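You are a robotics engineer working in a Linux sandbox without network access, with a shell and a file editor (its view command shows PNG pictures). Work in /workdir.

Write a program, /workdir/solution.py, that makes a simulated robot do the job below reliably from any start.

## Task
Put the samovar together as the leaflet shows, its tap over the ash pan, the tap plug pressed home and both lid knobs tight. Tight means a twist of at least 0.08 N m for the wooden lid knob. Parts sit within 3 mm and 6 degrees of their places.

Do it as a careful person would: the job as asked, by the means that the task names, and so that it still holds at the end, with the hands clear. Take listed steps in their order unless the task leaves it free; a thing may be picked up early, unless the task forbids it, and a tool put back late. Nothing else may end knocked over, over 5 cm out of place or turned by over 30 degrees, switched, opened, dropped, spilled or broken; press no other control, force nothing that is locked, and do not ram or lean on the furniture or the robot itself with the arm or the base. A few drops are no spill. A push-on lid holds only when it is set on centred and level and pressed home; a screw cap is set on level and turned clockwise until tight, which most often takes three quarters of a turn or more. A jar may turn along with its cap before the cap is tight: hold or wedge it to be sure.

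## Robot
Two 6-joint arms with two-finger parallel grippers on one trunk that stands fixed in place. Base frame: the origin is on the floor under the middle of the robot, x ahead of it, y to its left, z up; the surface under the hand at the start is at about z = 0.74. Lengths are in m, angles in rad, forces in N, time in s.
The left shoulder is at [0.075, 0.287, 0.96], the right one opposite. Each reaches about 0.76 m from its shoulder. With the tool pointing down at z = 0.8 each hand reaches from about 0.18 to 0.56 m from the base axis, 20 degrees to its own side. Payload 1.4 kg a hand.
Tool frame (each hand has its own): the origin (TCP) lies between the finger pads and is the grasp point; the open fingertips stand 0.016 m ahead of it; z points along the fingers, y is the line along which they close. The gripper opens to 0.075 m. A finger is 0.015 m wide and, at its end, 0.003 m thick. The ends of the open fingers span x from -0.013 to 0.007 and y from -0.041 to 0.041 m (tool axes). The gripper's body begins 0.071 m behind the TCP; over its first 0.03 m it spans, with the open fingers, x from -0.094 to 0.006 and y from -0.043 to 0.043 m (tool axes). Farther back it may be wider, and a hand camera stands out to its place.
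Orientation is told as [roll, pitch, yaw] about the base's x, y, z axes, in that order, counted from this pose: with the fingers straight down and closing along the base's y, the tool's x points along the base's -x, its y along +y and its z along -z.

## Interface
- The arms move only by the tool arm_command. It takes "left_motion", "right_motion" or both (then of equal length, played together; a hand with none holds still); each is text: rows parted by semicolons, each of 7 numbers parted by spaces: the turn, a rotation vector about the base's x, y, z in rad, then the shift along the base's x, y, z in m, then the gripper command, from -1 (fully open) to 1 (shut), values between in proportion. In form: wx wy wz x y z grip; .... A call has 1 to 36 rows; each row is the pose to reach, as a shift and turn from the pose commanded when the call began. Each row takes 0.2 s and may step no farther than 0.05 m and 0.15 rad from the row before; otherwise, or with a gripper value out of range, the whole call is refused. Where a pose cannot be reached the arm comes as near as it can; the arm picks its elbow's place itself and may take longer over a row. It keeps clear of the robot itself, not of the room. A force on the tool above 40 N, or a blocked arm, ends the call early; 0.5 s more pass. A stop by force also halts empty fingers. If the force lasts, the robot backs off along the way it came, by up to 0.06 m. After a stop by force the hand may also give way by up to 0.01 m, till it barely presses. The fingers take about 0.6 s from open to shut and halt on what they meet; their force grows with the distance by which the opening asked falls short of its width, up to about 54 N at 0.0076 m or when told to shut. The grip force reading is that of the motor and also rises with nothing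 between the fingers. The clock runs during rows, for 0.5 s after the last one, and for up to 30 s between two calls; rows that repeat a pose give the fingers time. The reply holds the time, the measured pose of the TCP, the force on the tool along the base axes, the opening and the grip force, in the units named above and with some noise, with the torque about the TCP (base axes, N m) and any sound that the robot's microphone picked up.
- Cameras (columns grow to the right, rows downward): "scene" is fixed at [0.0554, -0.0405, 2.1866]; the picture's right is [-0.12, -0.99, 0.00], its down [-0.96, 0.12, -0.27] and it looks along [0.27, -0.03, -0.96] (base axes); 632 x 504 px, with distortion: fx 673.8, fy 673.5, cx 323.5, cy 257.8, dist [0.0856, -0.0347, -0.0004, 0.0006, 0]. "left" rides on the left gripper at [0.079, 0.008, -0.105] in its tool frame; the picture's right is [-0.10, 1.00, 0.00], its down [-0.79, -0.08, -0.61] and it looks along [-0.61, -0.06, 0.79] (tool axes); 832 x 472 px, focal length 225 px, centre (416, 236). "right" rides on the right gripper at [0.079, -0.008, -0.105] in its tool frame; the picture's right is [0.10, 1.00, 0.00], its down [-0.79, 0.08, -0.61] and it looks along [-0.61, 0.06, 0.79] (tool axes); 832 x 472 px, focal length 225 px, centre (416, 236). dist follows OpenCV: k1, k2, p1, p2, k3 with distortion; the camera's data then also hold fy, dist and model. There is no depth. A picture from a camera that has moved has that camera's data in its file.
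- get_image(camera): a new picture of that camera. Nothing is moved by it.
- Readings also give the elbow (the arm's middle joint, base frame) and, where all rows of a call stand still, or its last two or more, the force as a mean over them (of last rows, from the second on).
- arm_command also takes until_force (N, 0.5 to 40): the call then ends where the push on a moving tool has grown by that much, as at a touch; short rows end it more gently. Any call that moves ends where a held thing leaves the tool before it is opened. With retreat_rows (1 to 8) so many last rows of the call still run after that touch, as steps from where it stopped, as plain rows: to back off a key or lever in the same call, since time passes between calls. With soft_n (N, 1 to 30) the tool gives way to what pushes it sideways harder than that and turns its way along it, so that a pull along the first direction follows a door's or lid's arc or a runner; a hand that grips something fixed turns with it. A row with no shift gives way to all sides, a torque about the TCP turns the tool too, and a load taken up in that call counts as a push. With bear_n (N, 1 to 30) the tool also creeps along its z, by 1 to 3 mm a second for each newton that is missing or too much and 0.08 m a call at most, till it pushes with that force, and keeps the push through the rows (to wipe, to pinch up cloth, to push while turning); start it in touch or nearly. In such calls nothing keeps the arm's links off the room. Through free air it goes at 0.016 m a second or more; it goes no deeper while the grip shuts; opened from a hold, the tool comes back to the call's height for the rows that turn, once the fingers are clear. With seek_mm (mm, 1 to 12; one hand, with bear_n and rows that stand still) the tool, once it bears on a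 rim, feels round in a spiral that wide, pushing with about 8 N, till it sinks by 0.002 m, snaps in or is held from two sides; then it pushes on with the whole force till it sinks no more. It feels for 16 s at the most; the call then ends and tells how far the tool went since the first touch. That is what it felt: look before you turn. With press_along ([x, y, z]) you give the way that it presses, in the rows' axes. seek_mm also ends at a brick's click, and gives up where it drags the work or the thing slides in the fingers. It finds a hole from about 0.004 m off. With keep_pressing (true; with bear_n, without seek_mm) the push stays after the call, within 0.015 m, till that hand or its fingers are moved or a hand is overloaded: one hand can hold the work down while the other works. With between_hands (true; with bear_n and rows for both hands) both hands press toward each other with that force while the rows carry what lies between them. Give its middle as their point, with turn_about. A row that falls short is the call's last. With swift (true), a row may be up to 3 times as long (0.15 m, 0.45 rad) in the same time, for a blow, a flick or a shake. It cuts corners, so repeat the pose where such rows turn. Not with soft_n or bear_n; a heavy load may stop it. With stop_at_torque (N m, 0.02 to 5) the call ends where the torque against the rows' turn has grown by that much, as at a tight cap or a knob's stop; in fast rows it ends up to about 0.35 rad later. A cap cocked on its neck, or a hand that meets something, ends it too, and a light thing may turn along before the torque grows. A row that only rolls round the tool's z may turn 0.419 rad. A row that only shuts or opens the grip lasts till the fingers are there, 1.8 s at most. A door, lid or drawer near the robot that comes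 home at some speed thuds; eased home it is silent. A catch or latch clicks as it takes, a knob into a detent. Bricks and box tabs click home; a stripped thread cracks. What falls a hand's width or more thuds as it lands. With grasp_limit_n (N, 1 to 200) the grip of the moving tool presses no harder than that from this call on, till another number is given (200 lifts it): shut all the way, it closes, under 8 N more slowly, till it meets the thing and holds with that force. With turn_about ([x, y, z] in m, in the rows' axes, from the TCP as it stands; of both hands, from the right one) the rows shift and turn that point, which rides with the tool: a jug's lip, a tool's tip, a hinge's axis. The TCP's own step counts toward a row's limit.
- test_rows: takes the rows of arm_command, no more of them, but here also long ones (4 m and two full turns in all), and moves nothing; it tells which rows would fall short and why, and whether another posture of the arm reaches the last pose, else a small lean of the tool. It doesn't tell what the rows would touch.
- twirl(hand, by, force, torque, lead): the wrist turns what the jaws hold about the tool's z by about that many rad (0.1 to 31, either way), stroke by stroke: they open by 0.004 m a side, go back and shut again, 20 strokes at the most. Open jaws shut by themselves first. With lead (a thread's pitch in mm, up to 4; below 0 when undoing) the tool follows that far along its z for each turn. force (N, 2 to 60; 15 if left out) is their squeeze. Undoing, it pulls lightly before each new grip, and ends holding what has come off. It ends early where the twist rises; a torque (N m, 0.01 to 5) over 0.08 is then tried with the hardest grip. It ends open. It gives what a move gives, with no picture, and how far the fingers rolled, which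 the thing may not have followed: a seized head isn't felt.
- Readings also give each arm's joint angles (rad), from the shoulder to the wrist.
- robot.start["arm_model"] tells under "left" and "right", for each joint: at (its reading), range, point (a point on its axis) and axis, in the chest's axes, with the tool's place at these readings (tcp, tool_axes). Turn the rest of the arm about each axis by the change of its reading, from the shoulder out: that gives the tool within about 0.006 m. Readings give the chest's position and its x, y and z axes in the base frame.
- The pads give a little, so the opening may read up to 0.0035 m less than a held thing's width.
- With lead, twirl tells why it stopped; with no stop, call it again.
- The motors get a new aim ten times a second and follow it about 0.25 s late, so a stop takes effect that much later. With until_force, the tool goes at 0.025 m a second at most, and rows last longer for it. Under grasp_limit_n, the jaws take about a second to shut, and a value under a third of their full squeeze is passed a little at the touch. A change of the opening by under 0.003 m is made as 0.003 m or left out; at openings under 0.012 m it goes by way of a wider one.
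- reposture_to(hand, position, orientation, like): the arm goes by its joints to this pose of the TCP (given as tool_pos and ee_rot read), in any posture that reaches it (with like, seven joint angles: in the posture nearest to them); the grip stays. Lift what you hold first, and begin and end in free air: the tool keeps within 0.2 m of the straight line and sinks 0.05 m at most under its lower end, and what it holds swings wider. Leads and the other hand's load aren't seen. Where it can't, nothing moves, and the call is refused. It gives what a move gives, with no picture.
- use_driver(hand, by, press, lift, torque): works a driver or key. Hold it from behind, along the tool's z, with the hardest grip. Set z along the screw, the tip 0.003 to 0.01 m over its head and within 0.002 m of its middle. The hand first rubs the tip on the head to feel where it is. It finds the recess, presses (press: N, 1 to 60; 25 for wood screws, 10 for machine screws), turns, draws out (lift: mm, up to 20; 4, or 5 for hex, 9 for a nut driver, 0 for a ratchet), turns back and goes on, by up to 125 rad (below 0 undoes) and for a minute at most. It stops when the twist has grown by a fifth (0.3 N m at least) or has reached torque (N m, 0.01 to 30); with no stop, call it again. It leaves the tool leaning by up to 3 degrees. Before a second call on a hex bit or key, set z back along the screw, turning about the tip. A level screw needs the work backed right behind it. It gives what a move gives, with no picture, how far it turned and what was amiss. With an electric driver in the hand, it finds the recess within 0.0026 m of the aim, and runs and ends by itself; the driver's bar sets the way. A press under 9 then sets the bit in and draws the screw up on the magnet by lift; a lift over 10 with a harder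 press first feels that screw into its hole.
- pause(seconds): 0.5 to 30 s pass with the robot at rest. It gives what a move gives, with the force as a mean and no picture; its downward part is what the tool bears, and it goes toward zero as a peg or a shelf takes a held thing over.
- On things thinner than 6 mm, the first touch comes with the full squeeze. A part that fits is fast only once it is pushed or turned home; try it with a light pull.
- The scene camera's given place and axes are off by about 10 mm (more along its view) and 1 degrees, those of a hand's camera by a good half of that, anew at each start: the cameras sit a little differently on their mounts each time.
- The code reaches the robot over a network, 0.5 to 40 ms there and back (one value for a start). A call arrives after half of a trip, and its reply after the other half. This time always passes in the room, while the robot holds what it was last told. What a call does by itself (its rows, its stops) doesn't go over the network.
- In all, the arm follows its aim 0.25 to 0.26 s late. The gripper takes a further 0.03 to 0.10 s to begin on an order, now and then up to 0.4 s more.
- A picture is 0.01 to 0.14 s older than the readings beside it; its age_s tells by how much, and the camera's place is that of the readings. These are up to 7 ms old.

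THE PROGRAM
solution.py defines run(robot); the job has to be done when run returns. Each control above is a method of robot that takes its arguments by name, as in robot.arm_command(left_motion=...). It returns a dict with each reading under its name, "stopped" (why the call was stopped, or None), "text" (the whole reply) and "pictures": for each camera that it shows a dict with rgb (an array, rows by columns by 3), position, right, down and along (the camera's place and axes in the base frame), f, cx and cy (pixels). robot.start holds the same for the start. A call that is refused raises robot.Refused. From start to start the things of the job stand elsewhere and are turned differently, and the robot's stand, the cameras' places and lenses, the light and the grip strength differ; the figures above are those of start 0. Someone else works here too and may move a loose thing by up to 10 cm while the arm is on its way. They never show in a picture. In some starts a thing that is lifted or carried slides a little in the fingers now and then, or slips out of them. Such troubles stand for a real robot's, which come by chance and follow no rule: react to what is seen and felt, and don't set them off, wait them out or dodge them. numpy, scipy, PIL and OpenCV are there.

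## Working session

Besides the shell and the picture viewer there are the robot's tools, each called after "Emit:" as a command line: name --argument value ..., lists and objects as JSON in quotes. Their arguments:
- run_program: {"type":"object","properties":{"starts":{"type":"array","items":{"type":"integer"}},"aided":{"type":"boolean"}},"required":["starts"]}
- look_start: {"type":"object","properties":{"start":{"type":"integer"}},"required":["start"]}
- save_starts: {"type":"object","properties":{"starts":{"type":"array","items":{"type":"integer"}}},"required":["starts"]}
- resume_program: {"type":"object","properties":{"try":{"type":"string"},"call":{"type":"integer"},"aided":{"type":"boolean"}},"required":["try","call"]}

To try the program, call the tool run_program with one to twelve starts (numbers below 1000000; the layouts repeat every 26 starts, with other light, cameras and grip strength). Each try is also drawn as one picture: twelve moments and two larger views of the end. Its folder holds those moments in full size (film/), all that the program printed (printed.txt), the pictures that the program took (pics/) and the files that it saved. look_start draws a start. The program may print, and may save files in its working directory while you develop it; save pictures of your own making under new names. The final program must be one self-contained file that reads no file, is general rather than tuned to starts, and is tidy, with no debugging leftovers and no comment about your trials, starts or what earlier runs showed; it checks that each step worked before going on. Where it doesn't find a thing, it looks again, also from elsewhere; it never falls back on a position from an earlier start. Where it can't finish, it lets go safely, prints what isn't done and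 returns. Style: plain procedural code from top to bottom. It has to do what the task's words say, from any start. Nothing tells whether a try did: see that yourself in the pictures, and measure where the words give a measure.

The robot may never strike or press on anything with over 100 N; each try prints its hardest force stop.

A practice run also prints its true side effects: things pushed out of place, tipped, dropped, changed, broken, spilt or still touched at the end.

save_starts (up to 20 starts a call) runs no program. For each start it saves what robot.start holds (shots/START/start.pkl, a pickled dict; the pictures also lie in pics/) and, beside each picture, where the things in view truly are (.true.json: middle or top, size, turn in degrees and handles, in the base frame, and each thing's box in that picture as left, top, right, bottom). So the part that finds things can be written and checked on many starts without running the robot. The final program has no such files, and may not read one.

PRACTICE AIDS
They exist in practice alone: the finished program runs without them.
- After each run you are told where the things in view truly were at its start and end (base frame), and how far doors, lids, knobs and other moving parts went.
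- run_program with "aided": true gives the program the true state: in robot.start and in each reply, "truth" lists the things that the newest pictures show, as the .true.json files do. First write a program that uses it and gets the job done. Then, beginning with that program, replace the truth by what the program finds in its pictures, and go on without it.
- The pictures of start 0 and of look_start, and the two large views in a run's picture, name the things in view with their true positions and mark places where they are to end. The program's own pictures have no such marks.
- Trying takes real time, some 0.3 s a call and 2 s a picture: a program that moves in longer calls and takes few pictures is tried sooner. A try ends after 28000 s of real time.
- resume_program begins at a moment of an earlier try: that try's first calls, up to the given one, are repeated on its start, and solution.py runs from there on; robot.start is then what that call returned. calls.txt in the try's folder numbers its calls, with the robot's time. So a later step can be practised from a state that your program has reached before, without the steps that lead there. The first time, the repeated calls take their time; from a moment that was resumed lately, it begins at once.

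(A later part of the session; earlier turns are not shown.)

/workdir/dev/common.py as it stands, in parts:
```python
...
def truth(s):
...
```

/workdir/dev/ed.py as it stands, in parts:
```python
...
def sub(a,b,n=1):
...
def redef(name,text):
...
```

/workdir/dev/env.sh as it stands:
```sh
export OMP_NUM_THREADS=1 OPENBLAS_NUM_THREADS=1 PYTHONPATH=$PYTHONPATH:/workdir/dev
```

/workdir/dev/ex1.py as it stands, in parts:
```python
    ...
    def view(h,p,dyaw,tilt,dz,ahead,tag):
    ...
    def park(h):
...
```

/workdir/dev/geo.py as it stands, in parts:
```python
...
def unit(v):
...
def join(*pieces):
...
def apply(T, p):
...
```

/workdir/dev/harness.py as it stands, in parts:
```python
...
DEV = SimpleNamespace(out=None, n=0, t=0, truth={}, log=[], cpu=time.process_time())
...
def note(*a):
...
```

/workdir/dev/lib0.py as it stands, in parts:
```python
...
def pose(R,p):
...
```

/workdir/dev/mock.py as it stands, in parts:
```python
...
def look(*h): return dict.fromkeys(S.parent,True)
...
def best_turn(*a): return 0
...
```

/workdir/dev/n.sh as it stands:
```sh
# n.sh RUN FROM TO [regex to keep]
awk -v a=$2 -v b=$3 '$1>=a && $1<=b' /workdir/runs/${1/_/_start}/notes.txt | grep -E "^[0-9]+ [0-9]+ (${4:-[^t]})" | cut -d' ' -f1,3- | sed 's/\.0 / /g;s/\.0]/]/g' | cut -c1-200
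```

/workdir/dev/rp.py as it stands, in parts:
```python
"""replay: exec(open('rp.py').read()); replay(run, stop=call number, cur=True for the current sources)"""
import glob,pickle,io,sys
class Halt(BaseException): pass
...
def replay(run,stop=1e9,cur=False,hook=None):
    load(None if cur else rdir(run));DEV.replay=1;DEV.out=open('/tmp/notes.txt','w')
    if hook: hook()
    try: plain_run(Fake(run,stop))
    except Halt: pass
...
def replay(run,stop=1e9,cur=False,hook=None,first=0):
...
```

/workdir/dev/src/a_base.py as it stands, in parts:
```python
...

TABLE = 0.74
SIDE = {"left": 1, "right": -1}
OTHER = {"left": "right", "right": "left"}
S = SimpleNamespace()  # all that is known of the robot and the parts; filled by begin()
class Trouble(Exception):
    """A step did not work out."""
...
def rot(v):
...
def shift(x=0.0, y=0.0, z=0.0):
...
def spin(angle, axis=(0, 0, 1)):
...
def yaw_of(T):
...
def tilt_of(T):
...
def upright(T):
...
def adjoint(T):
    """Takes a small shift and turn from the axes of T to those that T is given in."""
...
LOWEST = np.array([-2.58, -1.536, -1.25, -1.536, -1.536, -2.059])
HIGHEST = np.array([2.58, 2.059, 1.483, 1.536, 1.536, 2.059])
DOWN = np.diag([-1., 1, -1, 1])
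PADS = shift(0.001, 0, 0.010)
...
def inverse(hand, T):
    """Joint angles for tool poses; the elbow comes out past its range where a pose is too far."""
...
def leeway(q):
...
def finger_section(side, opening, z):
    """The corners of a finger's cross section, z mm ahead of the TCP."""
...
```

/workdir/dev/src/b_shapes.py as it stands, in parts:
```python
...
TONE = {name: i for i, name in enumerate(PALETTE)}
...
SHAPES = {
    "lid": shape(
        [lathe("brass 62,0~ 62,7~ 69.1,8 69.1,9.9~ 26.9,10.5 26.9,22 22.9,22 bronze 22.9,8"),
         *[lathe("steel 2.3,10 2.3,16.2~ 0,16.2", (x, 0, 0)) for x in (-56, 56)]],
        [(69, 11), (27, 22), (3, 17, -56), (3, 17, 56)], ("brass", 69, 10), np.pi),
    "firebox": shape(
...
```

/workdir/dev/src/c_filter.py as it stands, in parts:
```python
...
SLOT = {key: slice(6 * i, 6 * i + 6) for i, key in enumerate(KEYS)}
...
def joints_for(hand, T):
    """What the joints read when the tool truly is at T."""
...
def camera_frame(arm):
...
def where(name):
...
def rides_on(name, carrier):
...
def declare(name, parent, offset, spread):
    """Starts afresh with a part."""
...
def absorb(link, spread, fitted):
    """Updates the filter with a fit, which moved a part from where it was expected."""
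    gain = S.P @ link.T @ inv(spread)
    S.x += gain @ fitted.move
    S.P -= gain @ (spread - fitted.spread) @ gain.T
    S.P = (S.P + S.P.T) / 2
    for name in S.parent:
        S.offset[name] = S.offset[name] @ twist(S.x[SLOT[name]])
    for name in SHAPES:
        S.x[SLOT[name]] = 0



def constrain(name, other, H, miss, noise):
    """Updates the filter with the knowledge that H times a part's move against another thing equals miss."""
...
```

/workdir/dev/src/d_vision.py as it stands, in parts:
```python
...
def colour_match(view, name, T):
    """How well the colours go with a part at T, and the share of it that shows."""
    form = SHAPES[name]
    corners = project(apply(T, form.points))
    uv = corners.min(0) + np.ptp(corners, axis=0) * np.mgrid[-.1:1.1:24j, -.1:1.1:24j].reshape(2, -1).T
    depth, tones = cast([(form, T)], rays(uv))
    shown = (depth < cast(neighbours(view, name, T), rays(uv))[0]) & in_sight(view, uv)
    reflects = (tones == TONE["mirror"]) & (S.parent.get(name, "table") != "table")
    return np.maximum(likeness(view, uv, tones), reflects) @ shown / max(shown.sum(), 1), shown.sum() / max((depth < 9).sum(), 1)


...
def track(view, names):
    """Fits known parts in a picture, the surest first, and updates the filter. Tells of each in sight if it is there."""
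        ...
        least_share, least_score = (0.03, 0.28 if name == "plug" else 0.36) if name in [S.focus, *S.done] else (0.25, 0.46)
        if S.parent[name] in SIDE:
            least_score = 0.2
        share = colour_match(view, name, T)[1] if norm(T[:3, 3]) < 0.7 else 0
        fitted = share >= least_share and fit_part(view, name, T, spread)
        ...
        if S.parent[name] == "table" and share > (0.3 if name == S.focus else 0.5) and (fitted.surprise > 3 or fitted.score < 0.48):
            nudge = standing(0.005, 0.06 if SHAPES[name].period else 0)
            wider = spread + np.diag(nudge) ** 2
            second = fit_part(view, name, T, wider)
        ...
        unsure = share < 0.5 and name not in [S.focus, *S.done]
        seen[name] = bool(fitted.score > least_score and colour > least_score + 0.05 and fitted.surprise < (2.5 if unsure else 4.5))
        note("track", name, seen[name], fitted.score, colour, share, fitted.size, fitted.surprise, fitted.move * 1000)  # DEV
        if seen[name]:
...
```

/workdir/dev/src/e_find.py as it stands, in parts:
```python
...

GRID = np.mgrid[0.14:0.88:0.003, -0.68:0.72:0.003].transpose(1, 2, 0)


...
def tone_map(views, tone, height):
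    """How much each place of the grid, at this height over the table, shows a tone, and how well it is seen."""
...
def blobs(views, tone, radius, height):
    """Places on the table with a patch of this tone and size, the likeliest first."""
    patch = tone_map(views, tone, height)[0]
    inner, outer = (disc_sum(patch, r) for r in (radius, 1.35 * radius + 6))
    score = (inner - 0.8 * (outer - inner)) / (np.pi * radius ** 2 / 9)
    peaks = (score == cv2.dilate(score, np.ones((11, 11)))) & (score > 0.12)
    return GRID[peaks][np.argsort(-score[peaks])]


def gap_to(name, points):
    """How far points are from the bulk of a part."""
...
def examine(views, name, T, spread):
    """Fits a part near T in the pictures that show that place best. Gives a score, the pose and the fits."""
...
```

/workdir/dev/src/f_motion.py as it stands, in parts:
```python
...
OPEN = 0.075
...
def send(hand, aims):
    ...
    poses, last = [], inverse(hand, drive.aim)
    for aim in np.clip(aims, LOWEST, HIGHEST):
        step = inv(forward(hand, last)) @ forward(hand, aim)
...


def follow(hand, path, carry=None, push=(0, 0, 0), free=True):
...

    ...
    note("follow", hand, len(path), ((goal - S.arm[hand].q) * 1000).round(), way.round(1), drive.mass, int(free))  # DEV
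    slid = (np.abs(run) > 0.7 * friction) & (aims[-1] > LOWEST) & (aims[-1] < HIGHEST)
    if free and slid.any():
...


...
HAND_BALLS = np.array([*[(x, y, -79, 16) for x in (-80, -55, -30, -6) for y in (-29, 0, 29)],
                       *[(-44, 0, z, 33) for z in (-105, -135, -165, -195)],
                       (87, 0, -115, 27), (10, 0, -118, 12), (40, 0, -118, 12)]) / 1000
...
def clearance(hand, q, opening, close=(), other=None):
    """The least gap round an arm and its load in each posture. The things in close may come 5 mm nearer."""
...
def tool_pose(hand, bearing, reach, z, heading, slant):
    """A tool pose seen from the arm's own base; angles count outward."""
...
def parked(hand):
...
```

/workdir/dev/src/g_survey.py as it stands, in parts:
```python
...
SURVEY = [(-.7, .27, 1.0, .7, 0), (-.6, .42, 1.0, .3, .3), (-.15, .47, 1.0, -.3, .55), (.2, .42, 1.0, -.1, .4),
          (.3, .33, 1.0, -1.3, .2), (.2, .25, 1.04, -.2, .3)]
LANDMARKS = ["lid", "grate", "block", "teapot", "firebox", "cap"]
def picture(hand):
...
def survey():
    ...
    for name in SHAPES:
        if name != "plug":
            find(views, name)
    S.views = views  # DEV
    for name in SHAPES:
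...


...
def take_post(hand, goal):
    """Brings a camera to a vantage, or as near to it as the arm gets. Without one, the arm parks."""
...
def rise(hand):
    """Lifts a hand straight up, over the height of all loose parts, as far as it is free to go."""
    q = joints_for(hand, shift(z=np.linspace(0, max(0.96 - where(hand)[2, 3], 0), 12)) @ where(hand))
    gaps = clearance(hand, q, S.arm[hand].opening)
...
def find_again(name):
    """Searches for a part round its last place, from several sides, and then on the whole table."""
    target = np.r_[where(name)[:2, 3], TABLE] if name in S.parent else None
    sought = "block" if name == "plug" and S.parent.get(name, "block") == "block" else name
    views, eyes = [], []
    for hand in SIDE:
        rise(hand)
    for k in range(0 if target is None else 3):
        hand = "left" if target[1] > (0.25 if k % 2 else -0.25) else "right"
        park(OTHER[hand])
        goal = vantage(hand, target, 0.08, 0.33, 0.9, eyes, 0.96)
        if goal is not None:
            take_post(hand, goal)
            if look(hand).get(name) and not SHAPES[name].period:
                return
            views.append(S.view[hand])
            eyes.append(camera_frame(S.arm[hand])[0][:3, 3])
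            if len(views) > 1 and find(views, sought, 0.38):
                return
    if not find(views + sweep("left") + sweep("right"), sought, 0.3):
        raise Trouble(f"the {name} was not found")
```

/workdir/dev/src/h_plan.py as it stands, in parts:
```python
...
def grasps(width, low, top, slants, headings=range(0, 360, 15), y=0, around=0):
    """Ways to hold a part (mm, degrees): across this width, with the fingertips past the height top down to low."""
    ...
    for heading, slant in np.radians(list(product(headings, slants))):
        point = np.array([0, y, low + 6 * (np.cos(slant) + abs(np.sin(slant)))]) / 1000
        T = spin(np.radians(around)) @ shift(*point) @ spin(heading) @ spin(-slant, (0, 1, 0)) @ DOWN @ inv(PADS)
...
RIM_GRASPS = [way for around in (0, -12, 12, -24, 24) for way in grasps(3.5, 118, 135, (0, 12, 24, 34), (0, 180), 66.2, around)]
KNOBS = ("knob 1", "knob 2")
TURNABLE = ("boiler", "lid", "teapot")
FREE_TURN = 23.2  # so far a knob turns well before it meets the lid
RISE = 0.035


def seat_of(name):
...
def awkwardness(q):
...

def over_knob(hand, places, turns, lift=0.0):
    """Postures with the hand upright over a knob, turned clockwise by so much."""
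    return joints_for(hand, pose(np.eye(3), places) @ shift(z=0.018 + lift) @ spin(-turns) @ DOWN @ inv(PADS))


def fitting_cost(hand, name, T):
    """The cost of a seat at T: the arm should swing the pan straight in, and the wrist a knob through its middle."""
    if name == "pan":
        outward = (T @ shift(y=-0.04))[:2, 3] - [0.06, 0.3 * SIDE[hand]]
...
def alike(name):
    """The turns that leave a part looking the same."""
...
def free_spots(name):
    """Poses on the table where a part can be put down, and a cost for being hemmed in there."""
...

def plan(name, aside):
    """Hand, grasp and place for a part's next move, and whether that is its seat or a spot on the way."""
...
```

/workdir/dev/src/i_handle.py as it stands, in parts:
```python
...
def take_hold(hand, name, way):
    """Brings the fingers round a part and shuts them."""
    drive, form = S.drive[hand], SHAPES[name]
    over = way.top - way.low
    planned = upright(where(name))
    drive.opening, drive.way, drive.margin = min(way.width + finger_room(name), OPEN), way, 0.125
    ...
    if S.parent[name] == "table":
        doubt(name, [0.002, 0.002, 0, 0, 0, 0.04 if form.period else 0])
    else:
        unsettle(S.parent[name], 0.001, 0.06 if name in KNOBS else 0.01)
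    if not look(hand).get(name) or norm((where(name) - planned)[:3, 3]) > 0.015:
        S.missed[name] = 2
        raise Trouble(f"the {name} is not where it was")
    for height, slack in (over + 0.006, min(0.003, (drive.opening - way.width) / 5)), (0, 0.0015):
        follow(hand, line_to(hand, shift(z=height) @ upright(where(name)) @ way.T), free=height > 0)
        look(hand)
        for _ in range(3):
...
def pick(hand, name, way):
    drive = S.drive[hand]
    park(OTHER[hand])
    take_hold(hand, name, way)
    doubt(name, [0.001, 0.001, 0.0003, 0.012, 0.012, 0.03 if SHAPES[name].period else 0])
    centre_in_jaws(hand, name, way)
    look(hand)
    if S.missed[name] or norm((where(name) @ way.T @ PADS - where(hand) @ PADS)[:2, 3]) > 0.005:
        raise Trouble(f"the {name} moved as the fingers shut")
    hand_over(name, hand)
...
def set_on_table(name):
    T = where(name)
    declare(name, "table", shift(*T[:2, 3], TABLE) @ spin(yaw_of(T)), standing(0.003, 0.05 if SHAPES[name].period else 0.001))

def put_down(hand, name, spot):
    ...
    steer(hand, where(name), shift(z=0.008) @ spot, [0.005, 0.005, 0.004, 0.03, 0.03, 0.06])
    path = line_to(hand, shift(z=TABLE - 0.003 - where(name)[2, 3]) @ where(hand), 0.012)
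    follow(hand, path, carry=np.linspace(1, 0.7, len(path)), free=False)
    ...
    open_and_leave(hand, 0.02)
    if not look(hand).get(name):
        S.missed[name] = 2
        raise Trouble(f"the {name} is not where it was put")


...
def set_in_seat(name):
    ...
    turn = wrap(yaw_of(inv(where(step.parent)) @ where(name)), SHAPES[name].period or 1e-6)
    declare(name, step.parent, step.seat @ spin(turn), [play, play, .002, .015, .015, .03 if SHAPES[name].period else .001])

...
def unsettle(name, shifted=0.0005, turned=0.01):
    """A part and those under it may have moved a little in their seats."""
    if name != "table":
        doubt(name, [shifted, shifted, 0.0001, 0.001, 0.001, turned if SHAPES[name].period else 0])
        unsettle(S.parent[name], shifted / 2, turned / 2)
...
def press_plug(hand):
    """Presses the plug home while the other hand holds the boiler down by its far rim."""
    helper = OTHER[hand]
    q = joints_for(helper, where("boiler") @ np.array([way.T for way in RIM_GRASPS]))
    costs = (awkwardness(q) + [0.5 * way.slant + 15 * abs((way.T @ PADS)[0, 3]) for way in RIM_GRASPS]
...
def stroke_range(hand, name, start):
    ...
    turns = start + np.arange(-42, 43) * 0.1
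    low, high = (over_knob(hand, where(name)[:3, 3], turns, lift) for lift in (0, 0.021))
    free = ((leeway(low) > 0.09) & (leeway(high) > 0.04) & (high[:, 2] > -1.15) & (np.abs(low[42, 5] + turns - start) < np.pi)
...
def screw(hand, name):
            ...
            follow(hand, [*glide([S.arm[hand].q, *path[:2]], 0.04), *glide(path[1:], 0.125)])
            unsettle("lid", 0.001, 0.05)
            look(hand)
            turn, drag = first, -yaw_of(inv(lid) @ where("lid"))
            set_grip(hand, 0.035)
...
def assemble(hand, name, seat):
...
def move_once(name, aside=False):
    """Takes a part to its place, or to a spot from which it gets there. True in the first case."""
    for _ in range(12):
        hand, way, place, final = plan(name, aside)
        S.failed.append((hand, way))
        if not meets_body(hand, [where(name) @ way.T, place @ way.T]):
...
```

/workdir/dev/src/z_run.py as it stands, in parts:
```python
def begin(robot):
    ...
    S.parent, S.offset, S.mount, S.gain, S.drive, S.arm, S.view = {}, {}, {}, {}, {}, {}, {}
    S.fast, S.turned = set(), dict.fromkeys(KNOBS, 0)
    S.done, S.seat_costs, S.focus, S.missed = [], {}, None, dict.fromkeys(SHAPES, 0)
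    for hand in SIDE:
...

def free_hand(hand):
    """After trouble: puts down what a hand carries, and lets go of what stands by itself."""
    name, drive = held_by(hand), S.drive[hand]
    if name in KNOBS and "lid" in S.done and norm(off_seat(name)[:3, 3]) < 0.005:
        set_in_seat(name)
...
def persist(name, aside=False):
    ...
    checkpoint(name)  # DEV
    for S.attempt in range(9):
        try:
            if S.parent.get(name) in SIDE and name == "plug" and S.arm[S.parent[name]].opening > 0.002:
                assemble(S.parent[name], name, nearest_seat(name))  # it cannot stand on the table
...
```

```bash
cd /workdir/dev; . env.sh; cp -r src /workdir/dev/src_030; cat > e1.py <<'E'
from ed import *
# ---- base
redef('upright','''
def squared(T):
    """A pose without its tilt, unless that is so large that the thing has tipped over."""
    return T if tilt_of(T) > TIPPED else shift(*T[:3, 3]) @ spin(yaw_of(T))
''')
sub('upright(where','squared(where',0)
sub('TABLE = 0.74\n','TABLE = 0.74\nTIPPED = 0.5\n')
# ---- filter
redef('doubt','''
def covariance(key, spread):
    """From the spreads along and about three axes: a thing's own, but level ones for a part on the table."""
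    lever = np.eye(6)
    if S.parent.get(key) == "table":
        lever = adjoint(pose(S.offset[key][:3, :3].T, SHAPES[key].middle[0]))
    lever[5] *= key not in SHAPES or SHAPES[key].period > 0
    return lever @ np.diag(np.square(spread)) @ lever.T


def doubt(key, spread):
    S.P[SLOT[key], SLOT[key]] += covariance(key, spread)
''')
sub('S.x[SLOT[name]] = 0\n\n\n\n','S.x[SLOT[name]] = 0\n\n\n')
sub('standing(0.005, 0.06 if SHAPES[name].period else 0)','standing(0.005, 0.06)')
sub('wider = spread + np.diag(nudge) ** 2','wider = spread + covariance(name, nudge)')
sub('0.04 if form.period else 0]','0.04]')
sub('drive, form = S.drive[hand], SHAPES[name]\n    over = way.top - way.low\n','drive, over = S.drive[hand], way.top - way.low\n')
sub('0.03 if SHAPES[name].period else 0]','0.03]')
sub('standing(0.003, 0.05 if SHAPES[name].period else 0.001)','standing(0.003, 0.05)')
sub('.03 if SHAPES[name].period else .001]','.03]')
sub('turned if SHAPES[name].period else 0]','turned]')
sub('(S.parent.get(name, "table") != "table")','(S.parent.get(name, "table") != "table" or tilt_of(camera_frame(view.arm)[0] @ T) > TIPPED)')
sub('''    reflects = (tones == TONE["mirror"]) & (S.parent.get(name, "table") != "table" or tilt_of(camera_frame(view.arm)[0] @ T) > TIPPED)
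''','''    on_green = S.parent.get(name, "table") == "table" and tilt_of(camera_frame(view.arm)[0] @ T) < TIPPED
    reflects = (tones == TONE["mirror"]) & (not on_green)
''')
sub('''        seen[name] = bool(fitted.score > least_score and colour > least_score + 0.05 and fitted.surprise < (2.5 if unsure else 4.5))
''','''        seen[name] = bool(fitted.score > least_score - 0.09 * (colour > 0.92) and colour > least_score + 0.05
                          and fitted.surprise < (2.5 if unsure else 4.5))
''')
# ---- find
sub('''GRID = np.mgrid[0.14:0.88:0.003, -0.68:0.72:0.003].transpose(1, 2, 0)
''','''GRID = np.mgrid[0.14:0.8:0.003, -0.68:0.72:0.003].transpose(1, 2, 0)
# The tilts (degrees) at which a part that has fallen over comes to rest.
RESTS = {"grate": (144, 180), "plug": (93,), "knob 1": (82, 180), "knob 2": (82, 180), "crown": (80, 180),
         "teapot": (50, 120, 180), "strainer": (79, 180), "cap": (138, 180)}
''')
redef('standing','''
def standing(across, turn, wobble=0.002):
    """The doubt about a part that rests on something level."""
    return [across, across, 0.0002 + wobble / 80, wobble, wobble, turn]


def grounded(name, T):
    """Turns of a part about its middle, each at the height at which it then rests on a top at z = 0."""
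    points = SHAPES[name].edges[:, :3]
    T = T @ shift(z=-SHAPES[name].height / 2)
    return shift(z=points[:, 2].min() - apply(T, points)[..., 2].min(-1)) @ T
''')
sub('''    patch = tone_map(views, tone, height)[0]
''','''    patch = tone_map(views, tone, height)[0] * (GRID[..., 0] > S.edge - 0.005)
''')
sub('''& (score > 0.12)
''','''& (score > 0.1) & (GRID[..., 0] < 0.68)
''')
redef('find','''
def match(views, name, T, least):
    """The best fit of a part that rests near T with that tilt, facing any way."""
    form, leans = SHAPES[name], TIPPED < tilt_of(T) < 3
    wobble = 0.06 if leans else 0.002
    score, best, fits = examine(views, name, T, standing(0.004 + form.radius / 12, 0.001))
    if fits and (leans or name in ("firebox", "pan")):
        middle = shift(*apply(T, form.middle)[0])
        turns = spin(np.arange(0, np.pi / 2 if name == "firebox" else 2 * np.pi, np.pi / 12))
        tries = [examine([fits[0][0]], name, U, standing(0.008, 0.1, wobble))
                 for U in middle @ turns @ inv(middle) @ T @ shift(y=-form.bulk[0, 3])]
        tries.sort(key=lambda t: -t[0])
        score, best, fits = max((examine(views, name, t[1], standing(0.004, 0.05, wobble)) for t in tries[:3]), key=lambda t: t[0])
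    if form.period and name != "pan" and not (leans and name == "plug") and score > least / 2:
        score, best, fits = examine(views, name, best @ spin(best_turn(name, fits)), standing(0.004, 0.05, wobble))
    note("find", name, T[:2, 3] * 100, best[:2, 3] * 100, "tilt %.0f toward %.0f" % (np.degrees(tilt_of(best)), np.degrees(np.arctan2(best[1, 2], best[0, 2]))), score, len(fits))  # DEV
    return score, best, fits


def find(views, name, least=0.25, fallen=False):
    """Searches pictures for a part that stands on the table, or may have fallen over, and declares it if it is there."""
    form = SHAPES[name]
    known = dict(S.parent), dict(S.offset)
    S.parent = {other: parent for other, parent in S.parent.items() if not rides_on(other, name)}
    found = [(0, None, None)]
    for tilt in 0, *RESTS.get(name, ()) * fallen:
        rest = grounded(name, spin(np.radians(tilt), (1, 0, 0)))
        tone, radius, height = form.blob
        if name == "plug" and not tilt:
            poses = [where("block") @ shift(z=0.004)] if "block" in S.parent else []
        else:
            poses = [shift(*xy, TABLE) @ rest
                     for xy in blobs(views, tone, radius, 1200 * apply(rest, form.middle)[0, 2] if tilt else height)
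                     if all(gap_to(other, np.array([[*xy, TABLE + 0.003]]))[0] > 0.003 for other in S.parent)]
        for rank, T in enumerate(poses[:3 if tilt else 8]):
            if rank < (1 if tilt else 3) or max(f[0] for f in found) < 0.45:
                found.append(match(views, name, T, least))
    score, T, fits = max(found, key=lambda f: f[0])
    S.parent, S.offset = known
    if score > least:
        S.missed[name] = 0
        if name == "plug" and tilt_of(T) < TIPPED:
            declare(name, "block", shift(z=0.004) @ spin(yaw_of(inv(where("block")) @ T)), [.0004, .0004, .0003, .015, .015, .2])
        else:
            declare(name, "table", T, standing(0.004, 0.05, 0.06 if TIPPED < tilt_of(T) < 3 else 0.002))
    return score > least
''')
# ---- survey
redef('sweep','''
def sweep(hand, jitter=0):
    """Pictures of the table from all over one arm's side."""
    park(OTHER[hand])
    S.drive[hand].opening = OPEN
    views = []
    for stop in SURVEY + jitter * S.dice.uniform(-1, 1, (len(SURVEY), 5)) * [0.15, 0.02, 0.01, 0.3, 0.1]:
        q = inverse(hand, shift(z=np.arange(0, 0.2, 0.02)) @ tool_pose(hand, *stop))
        q = q[(leeway(q) > 0.02) & (clearance(hand, q, OPEN) > 0.025)]
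        if len(q):
            take_post(hand, q[0])
        views.append(picture(hand))
        track(views[-1], S.parent)
        for name in LANDMARKS:
            if name not in S.parent and find(views[-1:], name, 0.45):
                doubt(name, standing(0.03, 0))
                track(views[-1], [name])
    return views
''')
sub('''        if name != "plug":
            find(views, name)
''','''        find(views, name, 0.15 if name == "plug" else 0.28)
''')
sub('def find(views, name, least=0.25, fallen','def find(views, name, least, fallen')
sub('max(0.96 - where(hand)[2, 3], 0), 12)','max(0.96 - where(hand)[2, 3], 0.025), 12)')
sub('''    sought = "block" if name == "plug" and S.parent.get(name, "block") == "block" else name
    views, eyes = [], []
    for hand in SIDE:
        rise(hand)
''','''    views, eyes = [], []

    def found(least):
        if name == "plug":
            find(views, "block", least)
        return find(views, name, least - 0.08 * (name == "plug"), fallen=True)

''')
sub('if len(views) > 1 and find(views, sought, 0.38):','if len(views) > 1 and found(0.38):')
sub('''    if not find(views + sweep("left") + sweep("right"), sought, 0.3):''','''    views += sweep("left", 1) + sweep("right", 1)
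    if not found(0.3):''')
sub('''            if look(hand).get(name) and not SHAPES[name].period:
                return
''','''            look(hand)
''')
sub('''    S.fast, S.turned = set(), dict.fromkeys(KNOBS, 0)
''','''    S.fast, S.turned, S.edge, S.dice = set(), dict.fromkeys(KNOBS, 0), 0.16, np.random.default_rng(0)
''')
# ---- motion
sub('for aim in np.clip(aims, LOWEST, HIGHEST):','for aim in np.clip(aims, LOWEST + 0.008, HIGHEST - 0.008):')
sub('(aims[-1] > LOWEST) & (aims[-1] < HIGHEST)','(aims[-1] > LOWEST + 0.008) & (aims[-1] < HIGHEST - 0.008)')
# ---- plan
sub('low + 6 * (np.cos(slant) + abs(np.sin(slant)))','low + 6 * (np.cos(slant) + np.copysign(np.sin(slant), np.cos(slant)))')
sub('''KNOBS = ("knob 1", "knob 2")
''','''KNOBS = ("knob 1", "knob 2")
# Where a fallen part can be held: the width, how far along it the fingertips go, and the least and most slant.
ENDS = {"grate": [(56, 9, 95, 265)], "plug": [(26, 30, -85, 85)], "cap": [(53.2, 14.5, 95, 265)],
        "crown": [(60, 23, -85, 85), (50.8, 17, 105, 255)], "strainer": [(55.2, 25.5, -85, 85), (43, 17, 105, 255)],
        "teapot": [(53.6, 67, -50, 50), (48, 7.5, 125, 235)], **dict.fromkeys(KNOBS, [(23.8, 9, -85, 85), (23.8, 20, 95, 265)])}
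''')
redef('over_knob','''
def over_knob(hand, places, turns, lift=0.0):
    """Postures with the hand upright over a knob, turned clockwise by so much. Lifted far out, it leans to spare the wrist."""
    outward = places[..., :2] - [0.06, 0.3 * SIDE[hand]]
    lean = np.clip(200 * (norm(outward, axis=-1) - 0.38), 0, 6) * lift
    level = pose(rot(lean[..., None] * (unit(outward) @ [[0, -1, 0], [1, 0, 0]])), places)
    return joints_for(hand, shift(z=0.018 + lift) @ level @ spin(-turns) @ DOWN @ inv(PADS))
''')
sub('''def plan(name, aside):''','''def lay_costs(hand, name, hold):
    """Poses on the table, as upright as this hold allows, in which a part can be let go. Gives them, costs and postures.

    What cannot stand up yet had best have its top toward the robot. The plug can only lie flat.
    """
    leans = np.radians(np.arange(-175, 180, 5))
    poses = grounded(name, spin(leans, unit(hold[:3, 1] * [1, 1, 0])))
    tips = np.vstack([finger_section(1, 0, z) for z in (15.5, 1.1, -70)])
    gaps = np.minimum(apply(poses @ hold, tips)[..., 2].min(1) + 0.001,
                      (apply(poses @ hold, HAND_BALLS[:, :3])[..., 2] - HAND_BALLS[:, 3]).min(1))
    prices = 4 * np.abs(np.abs(leans) - np.pi / 2 * (name == "plug")) + 3000 * np.maximum(-gaps, 0)
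    spots, costs = free_spots(name)
    spots = (spots[:, None] @ spin(alike(name))).reshape(-1, 4, 4) @ poses[prices.argmin()]
    q = joints_for(hand, spots @ hold)
    costs = 3 * np.repeat(costs, len(alike(name))) + (spots[:, 0, 3] < S.edge + 0.1) + 2 * spots[:, 0, 2]
    return spots, costs + prices.min() + awkwardness(q), q


def righting_grasps(name):
    """Ways to hold a fallen part with the jaws level and the fingertips clear of the table."""
    T, ways = where(name), []
    headings = np.degrees(np.arctan2(T[2, 1], T[2, 0])) + np.arange(0, 360, 180 if tilt_of(T) < 2.9 else 30)
    for width, low, least, most in ENDS[name]:
        for way in grasps(width, low, low, range(least, most + 1, 10), headings):
            tip = apply(T @ way.T, finger_section(1, 0, 15.5))[:, 2].min()
            way.low, way.top, way.flat = max(tip, TABLE + 0.0005), apply(T, SHAPES[name].points)[:, 2].max(), False
            way.T = inv(T) @ shift(z=way.low - tip) @ T @ way.T
            ways += [way] * int(way.low - tip < 0.006)
    return ways


def plan_righting(name):
    """Hand and grasp with which a fallen part gets most nearly upright, and its seat if it is the plug and gets there."""
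    ways, options = righting_grasps(name), []
    for hand in SIDE:
        tools = where(name) @ np.array([way.T for way in ways])
        q = joints_for(hand, shift(z=[[0], [0.015], [0.05]]) @ tools)
        for way, postures in zip(ways, np.swapaxes(q, 0, 1)):
            cost = awkwardness(postures).max() + sum(3 * np.exp(-norm(way.T - failed.T) ** 2 / 0.1) for _, failed in S.failed)
            opening = min(way.width + 0.022, OPEN)
            if cost < np.inf and clearance(hand, postures, opening, [name, "table", "block"], parked(OTHER[hand])).min() > 0.0045:
                options.append((cost + lay_costs(hand, name, way.T)[1].min(initial=np.inf), hand, way, None))
                for seat in seat_of(name) @ spin(alike(name)) if name == "plug" else ():
                    there = joints_for(hand, shift(z=[0, 0.04]) @ seat @ way.T)
                    if clearance(hand, there, opening, [name, "boiler"], parked(OTHER[hand])).min() > 0.007:
                        options.append((cost + awkwardness(there).max() - 8, hand, way, seat))
    cost, hand, way, seat = min(options, key=lambda option: option[0], default=[np.inf] * 4)
    if cost == np.inf:
        raise Trouble(f"no hand can get at the fallen {name}")
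    note("righting", name, cost, hand, way.width * 1000, np.degrees(way.slant), "hand tilt", 180 - np.degrees(tilt_of(where(name) @ way.T)), np.degrees(joints_for(hand, where(name) @ way.T)).round(), seat is not None)  # DEV
    return hand, way, seat


def plan(name, aside):''')
# ---- handle
sub('''        look(hand)
        for _ in range(3):
            if not steer''','''        look(hand)
        if S.missed[name] and S.parent[name] in ("table", "block"):
            S.missed[name] = 2
            raise Trouble(f"the {name} has been moved")
        for _ in range(3):
            if not steer''')
sub('shift(z=TABLE - 0.003 - where(name)[2, 3])','shift(z=spot[2, 3] - 0.003 - where(name)[2, 3])')
sub('''    if not look(hand).get(name):
        S.missed[name] = 2
        raise Trouble(f"the {name} is not where it was put")
''','''    if tilt_of(spot) > 0.3 or not look(hand).get(name):
        rise(hand)
        find_again(name)


def lay_down(hand, name):
    """Puts what a hand holds on a free spot of the table."""
    park(OTHER[hand])
    spots, costs, q = lay_costs(hand, name, inv(S.offset[name]))
    best = np.argsort(costs + 0.5 * norm(q - S.arm[hand].q, axis=1))[:80]
    if not np.isfinite(costs).any():
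        raise Trouble(f"there is no room to put the {name} down")
    put_down(hand, name, spots[best[np.argmax(clearance(hand, q[best], OPEN, ["table"]) > 0.0025)]])
''')
sub('''    helper = OTHER[hand]
''','''    if S.drive[hand].way.width > 0.01:
        raise Trouble("the plug has to be held by its faces to be pressed")
    helper = OTHER[hand]
''')
sub('''            unsettle("lid", 0.001, 0.05)
''','''            unsettle("lid", 0.001, 0.05)
            doubt(name, [0, 0, 0.0012, 0, 0, 0])
''')
sub('''    for _ in range(12):
        hand, way, place, final = plan(name, aside)
''','''    if tilt_of(where(name)) > TIPPED:
        hand, way, seat = plan_righting(name)
        S.failed.append((hand, way))
        pick(hand, name, way)
        S.failed = []
        if seat is None:
            lay_down(hand, name)
        else:
            assemble(hand, name, seat)
        return seat is not None
    for _ in range(12):
        hand, way, place, final = plan(name, aside)
''')
sub('''        park(OTHER[hand])
        spots, costs = free_spots(name)
        spots, costs = (spots[:, None] @ spin(alike(name))).reshape(-1, 4, 4), np.repeat(costs, len(alike(name)))
        q = joints_for(hand, spots @ inv(S.offset[name]))
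        best = np.argsort(costs + awkwardness(q) + 0.5 * norm(q - S.arm[hand].q, axis=1) + (spots[:, 0, 3] < 0.3))[:60]
        put_down(hand, name, spots[best[np.argmax(clearance(hand, q[best], OPEN, ["table"]) > 0.004)]])
''','''        lay_down(hand, name)
''')
sub('''            if S.parent.get(name) in SIDE and name == "plug" and S.arm[S.parent[name]].opening > 0.002:''','''            if S.parent[name] in SIDE and name == "plug" and 0.002 < S.arm[S.parent[name]].opening < 0.01:''')
sub('''                free_hand(hand)
            for other''','''                free_hand(hand)
                if S.attempt and where(hand)[0, 3] > 0.22:
                    rise(hand)
            for other''')
sub('for S.attempt in range(9):','for S.attempt in range(12):')
E
python e1.py; python build.py; cat mock.py | head -70
```

```text
2237 lines
"""whole job without vision or physics"""
exec(open('dry.py').read().split('if __name__')[0])
real_follow=follow
def follow(hand,path,carry=None,push=0,free=True):
    q=np.clip(path[-1],LOWEST,HIGHEST)
    if abs(q-path[-1]).max()>.01: OUT.append('limit:%s:%s'%(S.focus,sys._getframe(1).f_code.co_name))
    if sys._getframe(1).f_code.co_name=='screw' and S.turned[S.focus]>25 and not free: q[5]-=.05;S.offset['lid']=S.offset['lid']@spin(-.2);S.offset['boiler']=S.offset['boiler']@spin(-.08)
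    S.arm[hand]=SimpleNamespace(**{**vars(S.arm[hand]),'q':q});DEV.n+=1;DEV.t+=.2*len(path)+.5
    return {'text':'snap'}
def set_grip(hand,o): S.drive[hand].opening=min(o,OPEN);S.arm[hand].opening=min(o,OPEN) or S.drive[hand].way.width-.001
def look(*h): return dict.fromkeys(S.parent,True)
def check_hold(*a): return {}
def meets_body(*a): return False
def best_turn(*a): return 0
def survey(): pass
def compare(): pass
def versus(*a): pass
v0=vantage
def vantage(*a,**k):
    q=v0(*a,**k)
    if q is None: OUT.append('novantage:%s:%s'%(S.focus,sys._getframe(1).f_code.co_name))
    return q
import collections
DEV.last=collections.defaultdict(lambda:[0,0,0])
b0=begin
for s in map(int,sys.argv[1:]):
    OUT=[];DEV.n=DEV.t=DEV.troubles=0;t0=time.time();begin=b0;setup(s);S.view={};hand_over('plug','block');begin=lambda r:None
    try: plain_run(None)
    except Exception: print(traceback.format_exc()[-500:])
    print(s,(S.site[:2,3]*100).round().astype(int),round(np.degrees(yaw_of(S.site)))%360,len(S.done),'%.0f'%DEV.t,*sorted(set(OUT)),flush=True)
```

```bash
cd /workdir/dev; . env.sh; cat > e1.py <<'E'
from ed import *
sub('''        if name == "plug":
            find(views, "block", least)
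        return find(views, name, least - 0.08 * (name == "plug"), fallen=True)
''','''        if name == "plug" or name == S.parent.get("plug"):
            find(views, "block", least)
            return find(views, "plug", least - 0.08, fallen=True)
        return find(views, name, least, fallen=True)
''')
E
python e1.py; cat > /tmp/t.py <<'E'
exec(open('/workdir/dev/rp.py').read())
import time
for r in sys.argv[1:]:
    t0=time.time()
    def hook():
        global choose_site
        def choose_site(): raise Halt
    print(r,end=' ');replay('030_'+r,30,cur=True,hook=hook)
    L=[l.split() for l in open('/tmp/notes.txt') if l.startswith('26 ') and ' find ' in l]
    d={}
    for l in L: d.setdefault(l[3]+(l[4] if l[3]=='knob' else ''),[]).append(float(l[-2]))
    print('   ',' '.join('%s %.2f/%.2f@%d'%(k,max(v),(sorted(v)[:-1] or [0])[-1],np.argmax(v)) for k,v in d.items()),'%.0fs'%(time.time()-t0),flush=True)
E
(python /tmp/t.py 22 0 6 7 15 16 > /tmp/o1 & python /tmp/t.py 17 20 21 23 24 36 > /tmp/o2; wait); cat /tmp/o1 /tmp/o2
```

```text
22 gauge [-4.7 -1.3 -7.2] median 1.6 teapot(7mm -1deg) missing []
    firebox 0.69/0.07@0 teapot 0.56/0.01@0 boiler 0.58/0.06@0 pan 0.57/0.13@0 grate 0.58/0.07@0 cap 0.46/0.00@0 block 0.51/0.02@0 44 0.09/0.00@0 crown 0.60/0.03@0 strainer 0.62/0.18@0 plug 0.45/0.00@0 knob1 0.64/0.63@0 knob2 0.63/0.04@0 13s
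0 gauge [-6.3 1.6 0.3] median 1.7 lid(4mm 1deg) teapot(7mm 0deg) missing []
    lid 0.66/0.18@0 firebox 0.66/0.02@0 teapot 0.57/-282.70@0 boiler 0.57/0.07@0 pan 0.53/0.00@0 cap 0.55/0.00@0 block 0.52/0.03@0 crown 0.60/0.22@1 strainer 0.64/0.04@0 plug 0.44/0.00@0 knob1 0.65/0.62@1 knob2 0.62/0.00@0 13s
6 gauge [-2.0 2.3 5.3] median 1.3 teapot(4mm -0deg) plug(1mm 6deg) missing []
    teapot 0.57/0.02@0 boiler 0.59/0.07@0 pan 0.58/0.16@0 grate 0.60/0.10@0 cap 0.52/0.00@0 block 0.51/0.06@0 crown 0.53/0.20@1 strainer 0.61/0.19@0 plug 0.50/0.00@0 knob1 0.66/0.63@1 knob2 0.63/0.04@0 14s
7 gauge [-7.1 -0.3 6.0] median 1.5  missing []
    lid 0.64/0.19@0 firebox 0.64/0.04@0 teapot 0.55/0.01@0 boiler 0.55/0.07@0 pan 0.10/0.08@0 44 0.49/0.00@0 cap 0.59/0.00@0 block 0.52/0.15@0 crown 0.61/0.22@1 strainer 0.60/0.08@0 plug 0.54/0.00@0 knob1 0.65/0.61@0 knob2 0.61/0.08@0 16s
15 gauge [-11.2 2.9 -15.6] median 1.3 teapot(4mm -1deg) plug(1mm 14deg) missing []
    lid 0.62/0.18@0 firebox 0.66/0.00@0 firebo26 -527.50/0.00@0 boiler -223.50/0.00@0 teapot 0.53/0.00@0 te26 0.53/0.00@0 pan 0.04/0.00@0 grate 0.58/0.47@0 block 0.52/0.09@0 crown 0.57/0.19@1 strainer 0.60/0.17@0 plug 0.48/0.00@0 knob1 0.65/0.61@0 knob2 0.61/0.03@0 14s
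16 gauge [-8.1 -1.2 -7.1] median 2.0 plug(3mm -58deg) missing []
    lid 0.64/0.18@0 firebox 0.66/0.03@0 teapot 0.56/0.02@0 boiler 0.60/0.07@0 pan 0.56/0.52@3 grate 0.57/0.54@1 cap 0.53/0.00@0 block 0.53/0.13@0 crown 0.61/0.21@1 strainer 0.61/0.19@0 plug 0.27/0.00@0 knob1 0.65/0.63@1 knob2 0.63/0.20@0 17s
17 gauge [-8.9 -0.0 -6.8] median 1.7 plug(2mm 7deg) missing []
    block 0.51/0.13@0 crown 0.57/0.19@1 strainer 0.60/0.05@0 plug 0.50/0.00@0 knob1 0.60/0.58@1 knob2 0.58/0.00@0 15s
20 gauge [-12.2 4.3 -2.4] median 1.7 teapot(5mm 0deg) plug(3mm -71deg) missing []
    pan 0.06/0.00@0 grate 0.56/0.20@0 cap 0.51/0.00@0 block 0.52/0.04@0 crown 0.59/0.21@1 strainer 0.61/0.19@0 plug 0.25/0.00@0 knob1 0.64/0.63@1 knob2 0.63/0.10@0 15s
21     pan 0.12/0.00@0 grate 0.57/0.12@0 cap 0.53/0.00@0 block 0.49/0.03@0 crown 0.58/0.21@1 strainer 0.61/0.07@0 plug 0.29/0.00@0 knob1 0.62/0.02@0 knob2 0.02/0.00@0 13s
23 gauge [-4.5 -3.2 -12.3] median 1.0  missing []
    block 0.50/0.08@0 crown 0.57/0.20@1 strainer 0.56/0.17@0 plug 0.50/0.00@0 knob1 0.62/0.58@1 knob2 0.58/0.00@0 14s
24 gauge [-18.8 0.4 7.4] median 1.4 plug(1mm -7deg) missing []
    pan 0.17/0.00@0 grate 0.52/0.10@0 cap 0.49/0.00@0 block 0.50/0.13@0 crown 0.54/0.20@1 strainer 0.56/0.15@0 plug 0.50/0.00@0 knob1 0.62/0.59@1 knob2 0.59/0.28@0 16s
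36 gauge [-11.6 -2.4 -13.9] median 2.5 teapot(7mm -0deg) boiler(5mm -0deg) missing []
    lid 0.64/0.18@0 firebox 0.66/0.03@0 teapot 0.56/0.02@0 boiler 0.60/0.07@0 pan 0.52/0.16@0 grate 0.54/0.09@0 cap 0.49/0.00@0 block 0.50/0.23@0 crown 0.58/0.21@1 strainer 0.59/0.19@0 plug 0.53/0.27@0 knob1 0.65/0.65@0 knob2 0.63/0.61@1 15s
```

```bash
cd /workdir/dev; . env.sh; sed -i "s#'/tmp/notes.txt'#NOTES#g; s#^import glob,pickle,io,sys#import glob,pickle,io,sys,os\nNOTES=os.environ.get('NOTES','/tmp/notes.txt')#" rp.py; cat > e1.py <<'E'
from ed import *
sub('if fits and (leans or name in ("firebox", "pan")):','if fits and (leans or name in ("firebox", "pan", "plug")):')
sub('if form.period and name != "pan" and not (leans and name == "plug") and score > least / 2:','if form.period and name not in ("pan", "plug") and score > least / 2:')
E
python e1.py; sed -i "s#open('/tmp/notes.txt')#open(NOTES)#" /tmp/t.py; cp /tmp/t.py sv.py
(NOTES=/tmp/n1 python /tmp/t.py 22 0 6 7 15 16 > /tmp/o1 & python /tmp/t.py 17 20 23 24 36 21 > /tmp/o2; wait); cat /tmp/o1 /tmp/o2 | sed 's/0\././g'; tail -22 /tmp/notes.txt
```

```text
22 gauge [-4.7 -1.3 -7.2] median 1.6 teapot(7mm -1deg) plug(2mm -7deg) missing []
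    lid .56/.16@0 firebox .69/.07@0 teapot .56/.01@0 boiler .58/.06@0 pan .57/.13@0 grate .58/.07@0 cap .46/.00@0 block .51/.03@0 crown .60/.22@1 strainer .62/.18@0 plug .50/.00@0 knob1 .64/.63@0 knob2 .63/.04@0 15s
0 gauge [-6.3 1.6 .3] median 1.7 lid(4mm 1deg) teapot(7mm 0deg) missing []
    lid .64/.18@0 firebox .66/.09@0 teapot .51/.02@0 boiler .58/.07@0 pan .52/.09@0 grate .58/.21@0 cap .55/.00@0 block .52/.03@0 crown .60/.22@1 strainer .64/.04@0 plug .44/.00@0 knob1 .65/.62@1 knob2 .62/.00@0 15s
6 gauge [-2.0 2.3 5.3] median 1.3 teapot(4mm -0deg) missing []
    lid .66/.19@0 firebox .70/.03@0 teapot .57/.02@0 boiler .59/.07@0 pan .58/.16@0 grate .60/.10@0 cap .52/.00@0 block .51/.06@0 crown .62/.20@1 strainer .61/.19@0 plug .52/.00@0 knob1 .66/.63@1 knob2 .63/.04@0 15s
7 gauge [-7.1 -.3 6.0] median 1.5  missing []
    lid .65/.20@0 firebox .69/.05@0 teapot .58/.02@0 boiler .60/.04@0 pan .57/.10@0 grate .65/.14@0 cap .59/.00@0 block .52/.15@0 crown .61/.22@1 strainer .60/.08@0 plug .56/.00@0 knob1 .65/.61@0 knob2 .61/.08@0 16s
15 gauge [-11.2 2.9 -15.6] median 1.3 teapot(4mm -1deg) plug(1mm 11deg) missing []
    lid .63/.19@0 firebox .66/.03@0 teapot .52/.01@0 boiler .56/.06@0 pan .53/.10@0 grate .58/.09@0 cap .51/.00@0 block .52/.09@0 crown .57/.19@1 strainer .60/.17@0 plug .49/.00@0 knob1 .65/.61@0 knob2 .61/.03@0 14s
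16 gauge [-8.1 -1.2 -7.1] median 2.0  missing []
    lid .66/.21@0 firebox .68/.04@0 teapot .58/.02@0 boiler .59/.05@0 pan .56/.10@0 grate .57/.14@0 cap .53/.00@0 block .53/.13@0 crown .61/.21@1 strainer .61/.19@0 plug .51/.00@0 knob1 .65/.63@1 knob2 .63/.20@0 15s
17 gauge [-8.9 -.0 -6.8] median 1.7  missing []
    lid .66/.06@0 firebox .66/.05@0 teapot .57/.02@0 boiler .60/.03@0 pan .54/.10@0 grate .53/.10@0 cap .52/.00@0 block .51/.13@0 crown .57/.19@1 strainer .60/.05@0 plug .54/.00@0 knob1 .60/.58@1 knob2 .58/.00@0 17s
20 gauge [-12.2 4.3 -2.4] median 1.7 teapot(5mm 0deg) missing []
    lid .66/.18@0 firebox .66/.03@0 teapot .57/.02@0 boiler .57/.07@0 pan .53/.06@0 grate .56/.20@0 cap .51/.00@0 block .52/.04@0 crown .59/.21@1 strainer .61/.19@0 plug .52/.00@0 knob1 .64/.63@1 knob2 .63/.10@0 17s
23 gauge [-4.5 -3.2 -12.3] median 1.0  missing []
    lid .64/.19@0 firebox .64/.04@0 teapot .55/.01@0 boiler .55/.05@0 pan .51/.49@0 grate .51/.12@0 cap .50/.00@0 block .50/.08@0 crown .57/.20@1 strainer .56/.17@0 plug .49/.00@0 knob1 .62/.58@1 knob2 .58/.00@0 15s
24 gauge [-18.8 .4 7.4] median 1.4  missing []
    lid .62/.18@0 firebox .66/.05@0 teapot .53/.02@0 boiler .56/.05@0 pan .47/.47@0 grate .52/.10@0 cap .49/.00@0 block .50/.13@0 crown .54/.20@1 strainer .56/.15@0 plug .55/.00@0 knob1 .62/.59@1 knob2 .59/.28@0 16s
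36 gauge [-11.6 -2.4 -13.9] median 2.5 teapot(7mm -0deg) boiler(5mm -0deg) missing []
    lid .64/.18@0 firebox .66/.03@0 teapot .56/.02@0 boiler .60/.07@0 pan .52/.16@0 grate .54/.09@0 cap .49/.00@0 block .50/.23@0 crown .58/.21@1 strainer .59/.19@0 plug .56/.00@0 knob1 .65/.61@0 knob2 .61/.00@0 14s
21     lid .66/.18@0 firebox .66/.05@0 teapot .58/.01@0 boiler .59/.07@0 pan .53/.12@0 grate .57/.12@0 cap .53/.00@0 block .49/.03@0 crown .58/.21@1 strainer .61/.07@0 plug .55/.00@0 knob1 .62/.02@0 knob2 .02/.00@0 14s
26 45 find plug [48.4 36.3] [48.4 36.3] tilt 0 toward 0 0.55 5
26 45 find knob 1 [28.7 -5.3] [28.8 -5.3] tilt 0 toward 0 0.62 5
26 45 find knob 1 [25.1 40.6] [24.3 39.8] tilt 0 toward 0 0.02 4
26 45 find knob 2 [25.1 40.6] [24.3 39.8] tilt 0 toward 0 0.02 4
27 75 follow left 11 [-270.0 -323.0 -383.0 1007.0 -13.0 -775.0] [-1.0 1.0 -1.0 1.0 -1.0 -1.0] 0.00 1
28 75 track pan True 0.58 0.94 1.00 1030.26 0.55 [1.3 0.5 0.0 0.9 -2.3 0.1]
28 75 track firebox False 0.32 0.95 0.49 163.60 0.56 [1.2 -2.4 -0.3 -0.9 -0.2 -11.1]
28 75 track plug True 0.67 0.93 0.91 219.00 0.80 [-2.4 2.1 -0.1 -7.5 -2.1 -5.2]
28 75 track lid True 0.63 0.76 0.51 126.09 0.52 [0.8 -0.2 0.0 0.4 -0.4 -21.9]
28 75 track block True 0.70 0.91 0.90 219.65 0.70 [0.9 0.7 -0.4 -0.7 0.7 -0.6]
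28 75 track cap True 0.53 0.76 1.00 236.36 1.01 [0.5 -2.9 -0.6 2.0 0.2 0.6]
28 75 track strainer True 0.67 0.96 1.00 427.43 0.85 [-0.9 3.3 0.5 -1.0 0.9 -1.3]
28 75 track knob 1 True 0.69 0.75 1.00 159.17 0.42 [-0.6 0.7 -0.2 0.1 -0.6 -0.2]
29 77 follow left 14 [-201.0 75.0 -1064.0 1040.0 -87.0 -349.0] [-1.0 1.0 -1.0 1.0 -1.0 -1.0] 0.00 1
30 77 track pan True 0.57 0.93 1.00 1006.34 1.04 [0.4 0.5 0.2 2.3 -0.6 -0.1]
30 77 track firebox False 0.34 0.92 0.35 139.24 3.02 [-3.1 -10.9 -1.3 -2.2 0.6 -32.6]
30 77 track plug True 0.61 0.94 0.89 207.54 0.93 [-0.4 0.2 -0.4 0.2 1.6 -10.0]
30 77 track lid True 0.62 0.72 0.48 121.88 0.92 [-0.1 -0.8 0.8 -1.2 -0.1 -9.6]
30 77 track block True 0.70 0.90 0.90 245.72 0.54 [0.2 0.1 -0.3 -0.6 0.7 -0.3]
30 77 track cap True 0.56 0.73 1.00 242.66 0.77 [0.4 -1.3 -0.2 1.0 0.3 0.3]
30 77 track strainer True 0.63 0.96 1.00 433.41 0.75 [-0.0 0.7 0.5 -0.7 1.0 -0.4]
30 77 track knob 1 True 0.68 0.73 1.00 166.68 0.28 [0.1 -0.4 -0.1 -0.0 -0.2 0.1]
```

```bash
cd /workdir/dev; . env.sh; cat > /tmp/t.py <<'E'
exec(open('/workdir/dev/rp.py').read())
from common import truth
d={}
for s in range(26):
    for t in truth(s): d.setdefault(t['name'],[]).append(t['centre'][:2])
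for k,v in d.items(): print(k,[round(float(x),2) for x in (*__import__('numpy').min(v,0),*__import__('numpy').max(v,0))])
replay('030_21',26,cur=True)
print([t['centre'] for t in DEV.truth['knob']],S.edge)
print(blobs(S.views,*SHAPES['knob 1'].blob)*100, {n:where(n)[:2,3]*100 for n in S.parent})
m=tone_map(S.views,'brown',15)[0]
im=np.repeat((np.clip(m,0,1)*255).astype('u1')[::-1,::-1,None],3,2)
cv2.imwrite('/tmp/b.png',cv2.resize(im,None,fx=2,fy=2))
E
python /tmp/t.py; ./n.sh 030_21 26 26 'find knob'
```

```text
samovar firebox [0.51, -0.11, 0.6, 0.12]
ash pan [0.27, -0.05, 0.53, 0.49]
fire grate [0.31, 0.18, 0.62, 0.59]
brass boiler [0.5, 0.14, 0.75, 0.41]
boiler lid [0.42, -0.31, 0.65, -0.07]
teapot crown [0.23, -0.44, 0.64, 0.24]
enamel teapot [0.45, -0.5, 0.62, -0.27]
tea strainer [0.25, -0.44, 0.45, 0.07]
enamel teapot lid [0.24, -0.45, 0.49, 0.04]
tap plug [0.29, 0.2, 0.56, 0.45]
wooden lid knob [0.2, -0.09, 0.7, 0.54]
key block [0.29, 0.2, 0.56, 0.45]
[[0.288, -0.045, 0.751], [0.696, 0.314, 0.751]] 0.248
[[28.7 -5.3]
 [34.4 20.2]
 [25.1 40.6]] {'lid': array([50.5, -23.5]), 'firebox': array([60.5, -3.3]), 'teapot': array([53.0, -42.8]), 'boiler': array([63.7, 16.9]), 'pan': array([39.1, 17.8]), 'grate': array([45.9, 47.3]), 'cap': array([35.7, -10.3]), 'block': array([48.4, 36.3]), 'crown': array([47.5, 0.9]), 'strainer': array([31.0, -22.5]), 'plug': array([48.4, 36.3]), 'knob 1': array([28.8, -5.3])}
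26 find knob 1 [0.3 -0.1] [0.3 -0.1] 0.62 5
26 find knob 1 [0.7 0.3] [0.7 0.3] 0.59 5
26 find knob 1 [0.2 -0.5] [0.2 -0.5] 0.05 1
26 find knob 2 [0.7 0.3] [0.7 0.3] 0.59 5
26 find knob 2 [0.2 -0.5] [0.2 -0.5] 0.05 1
```

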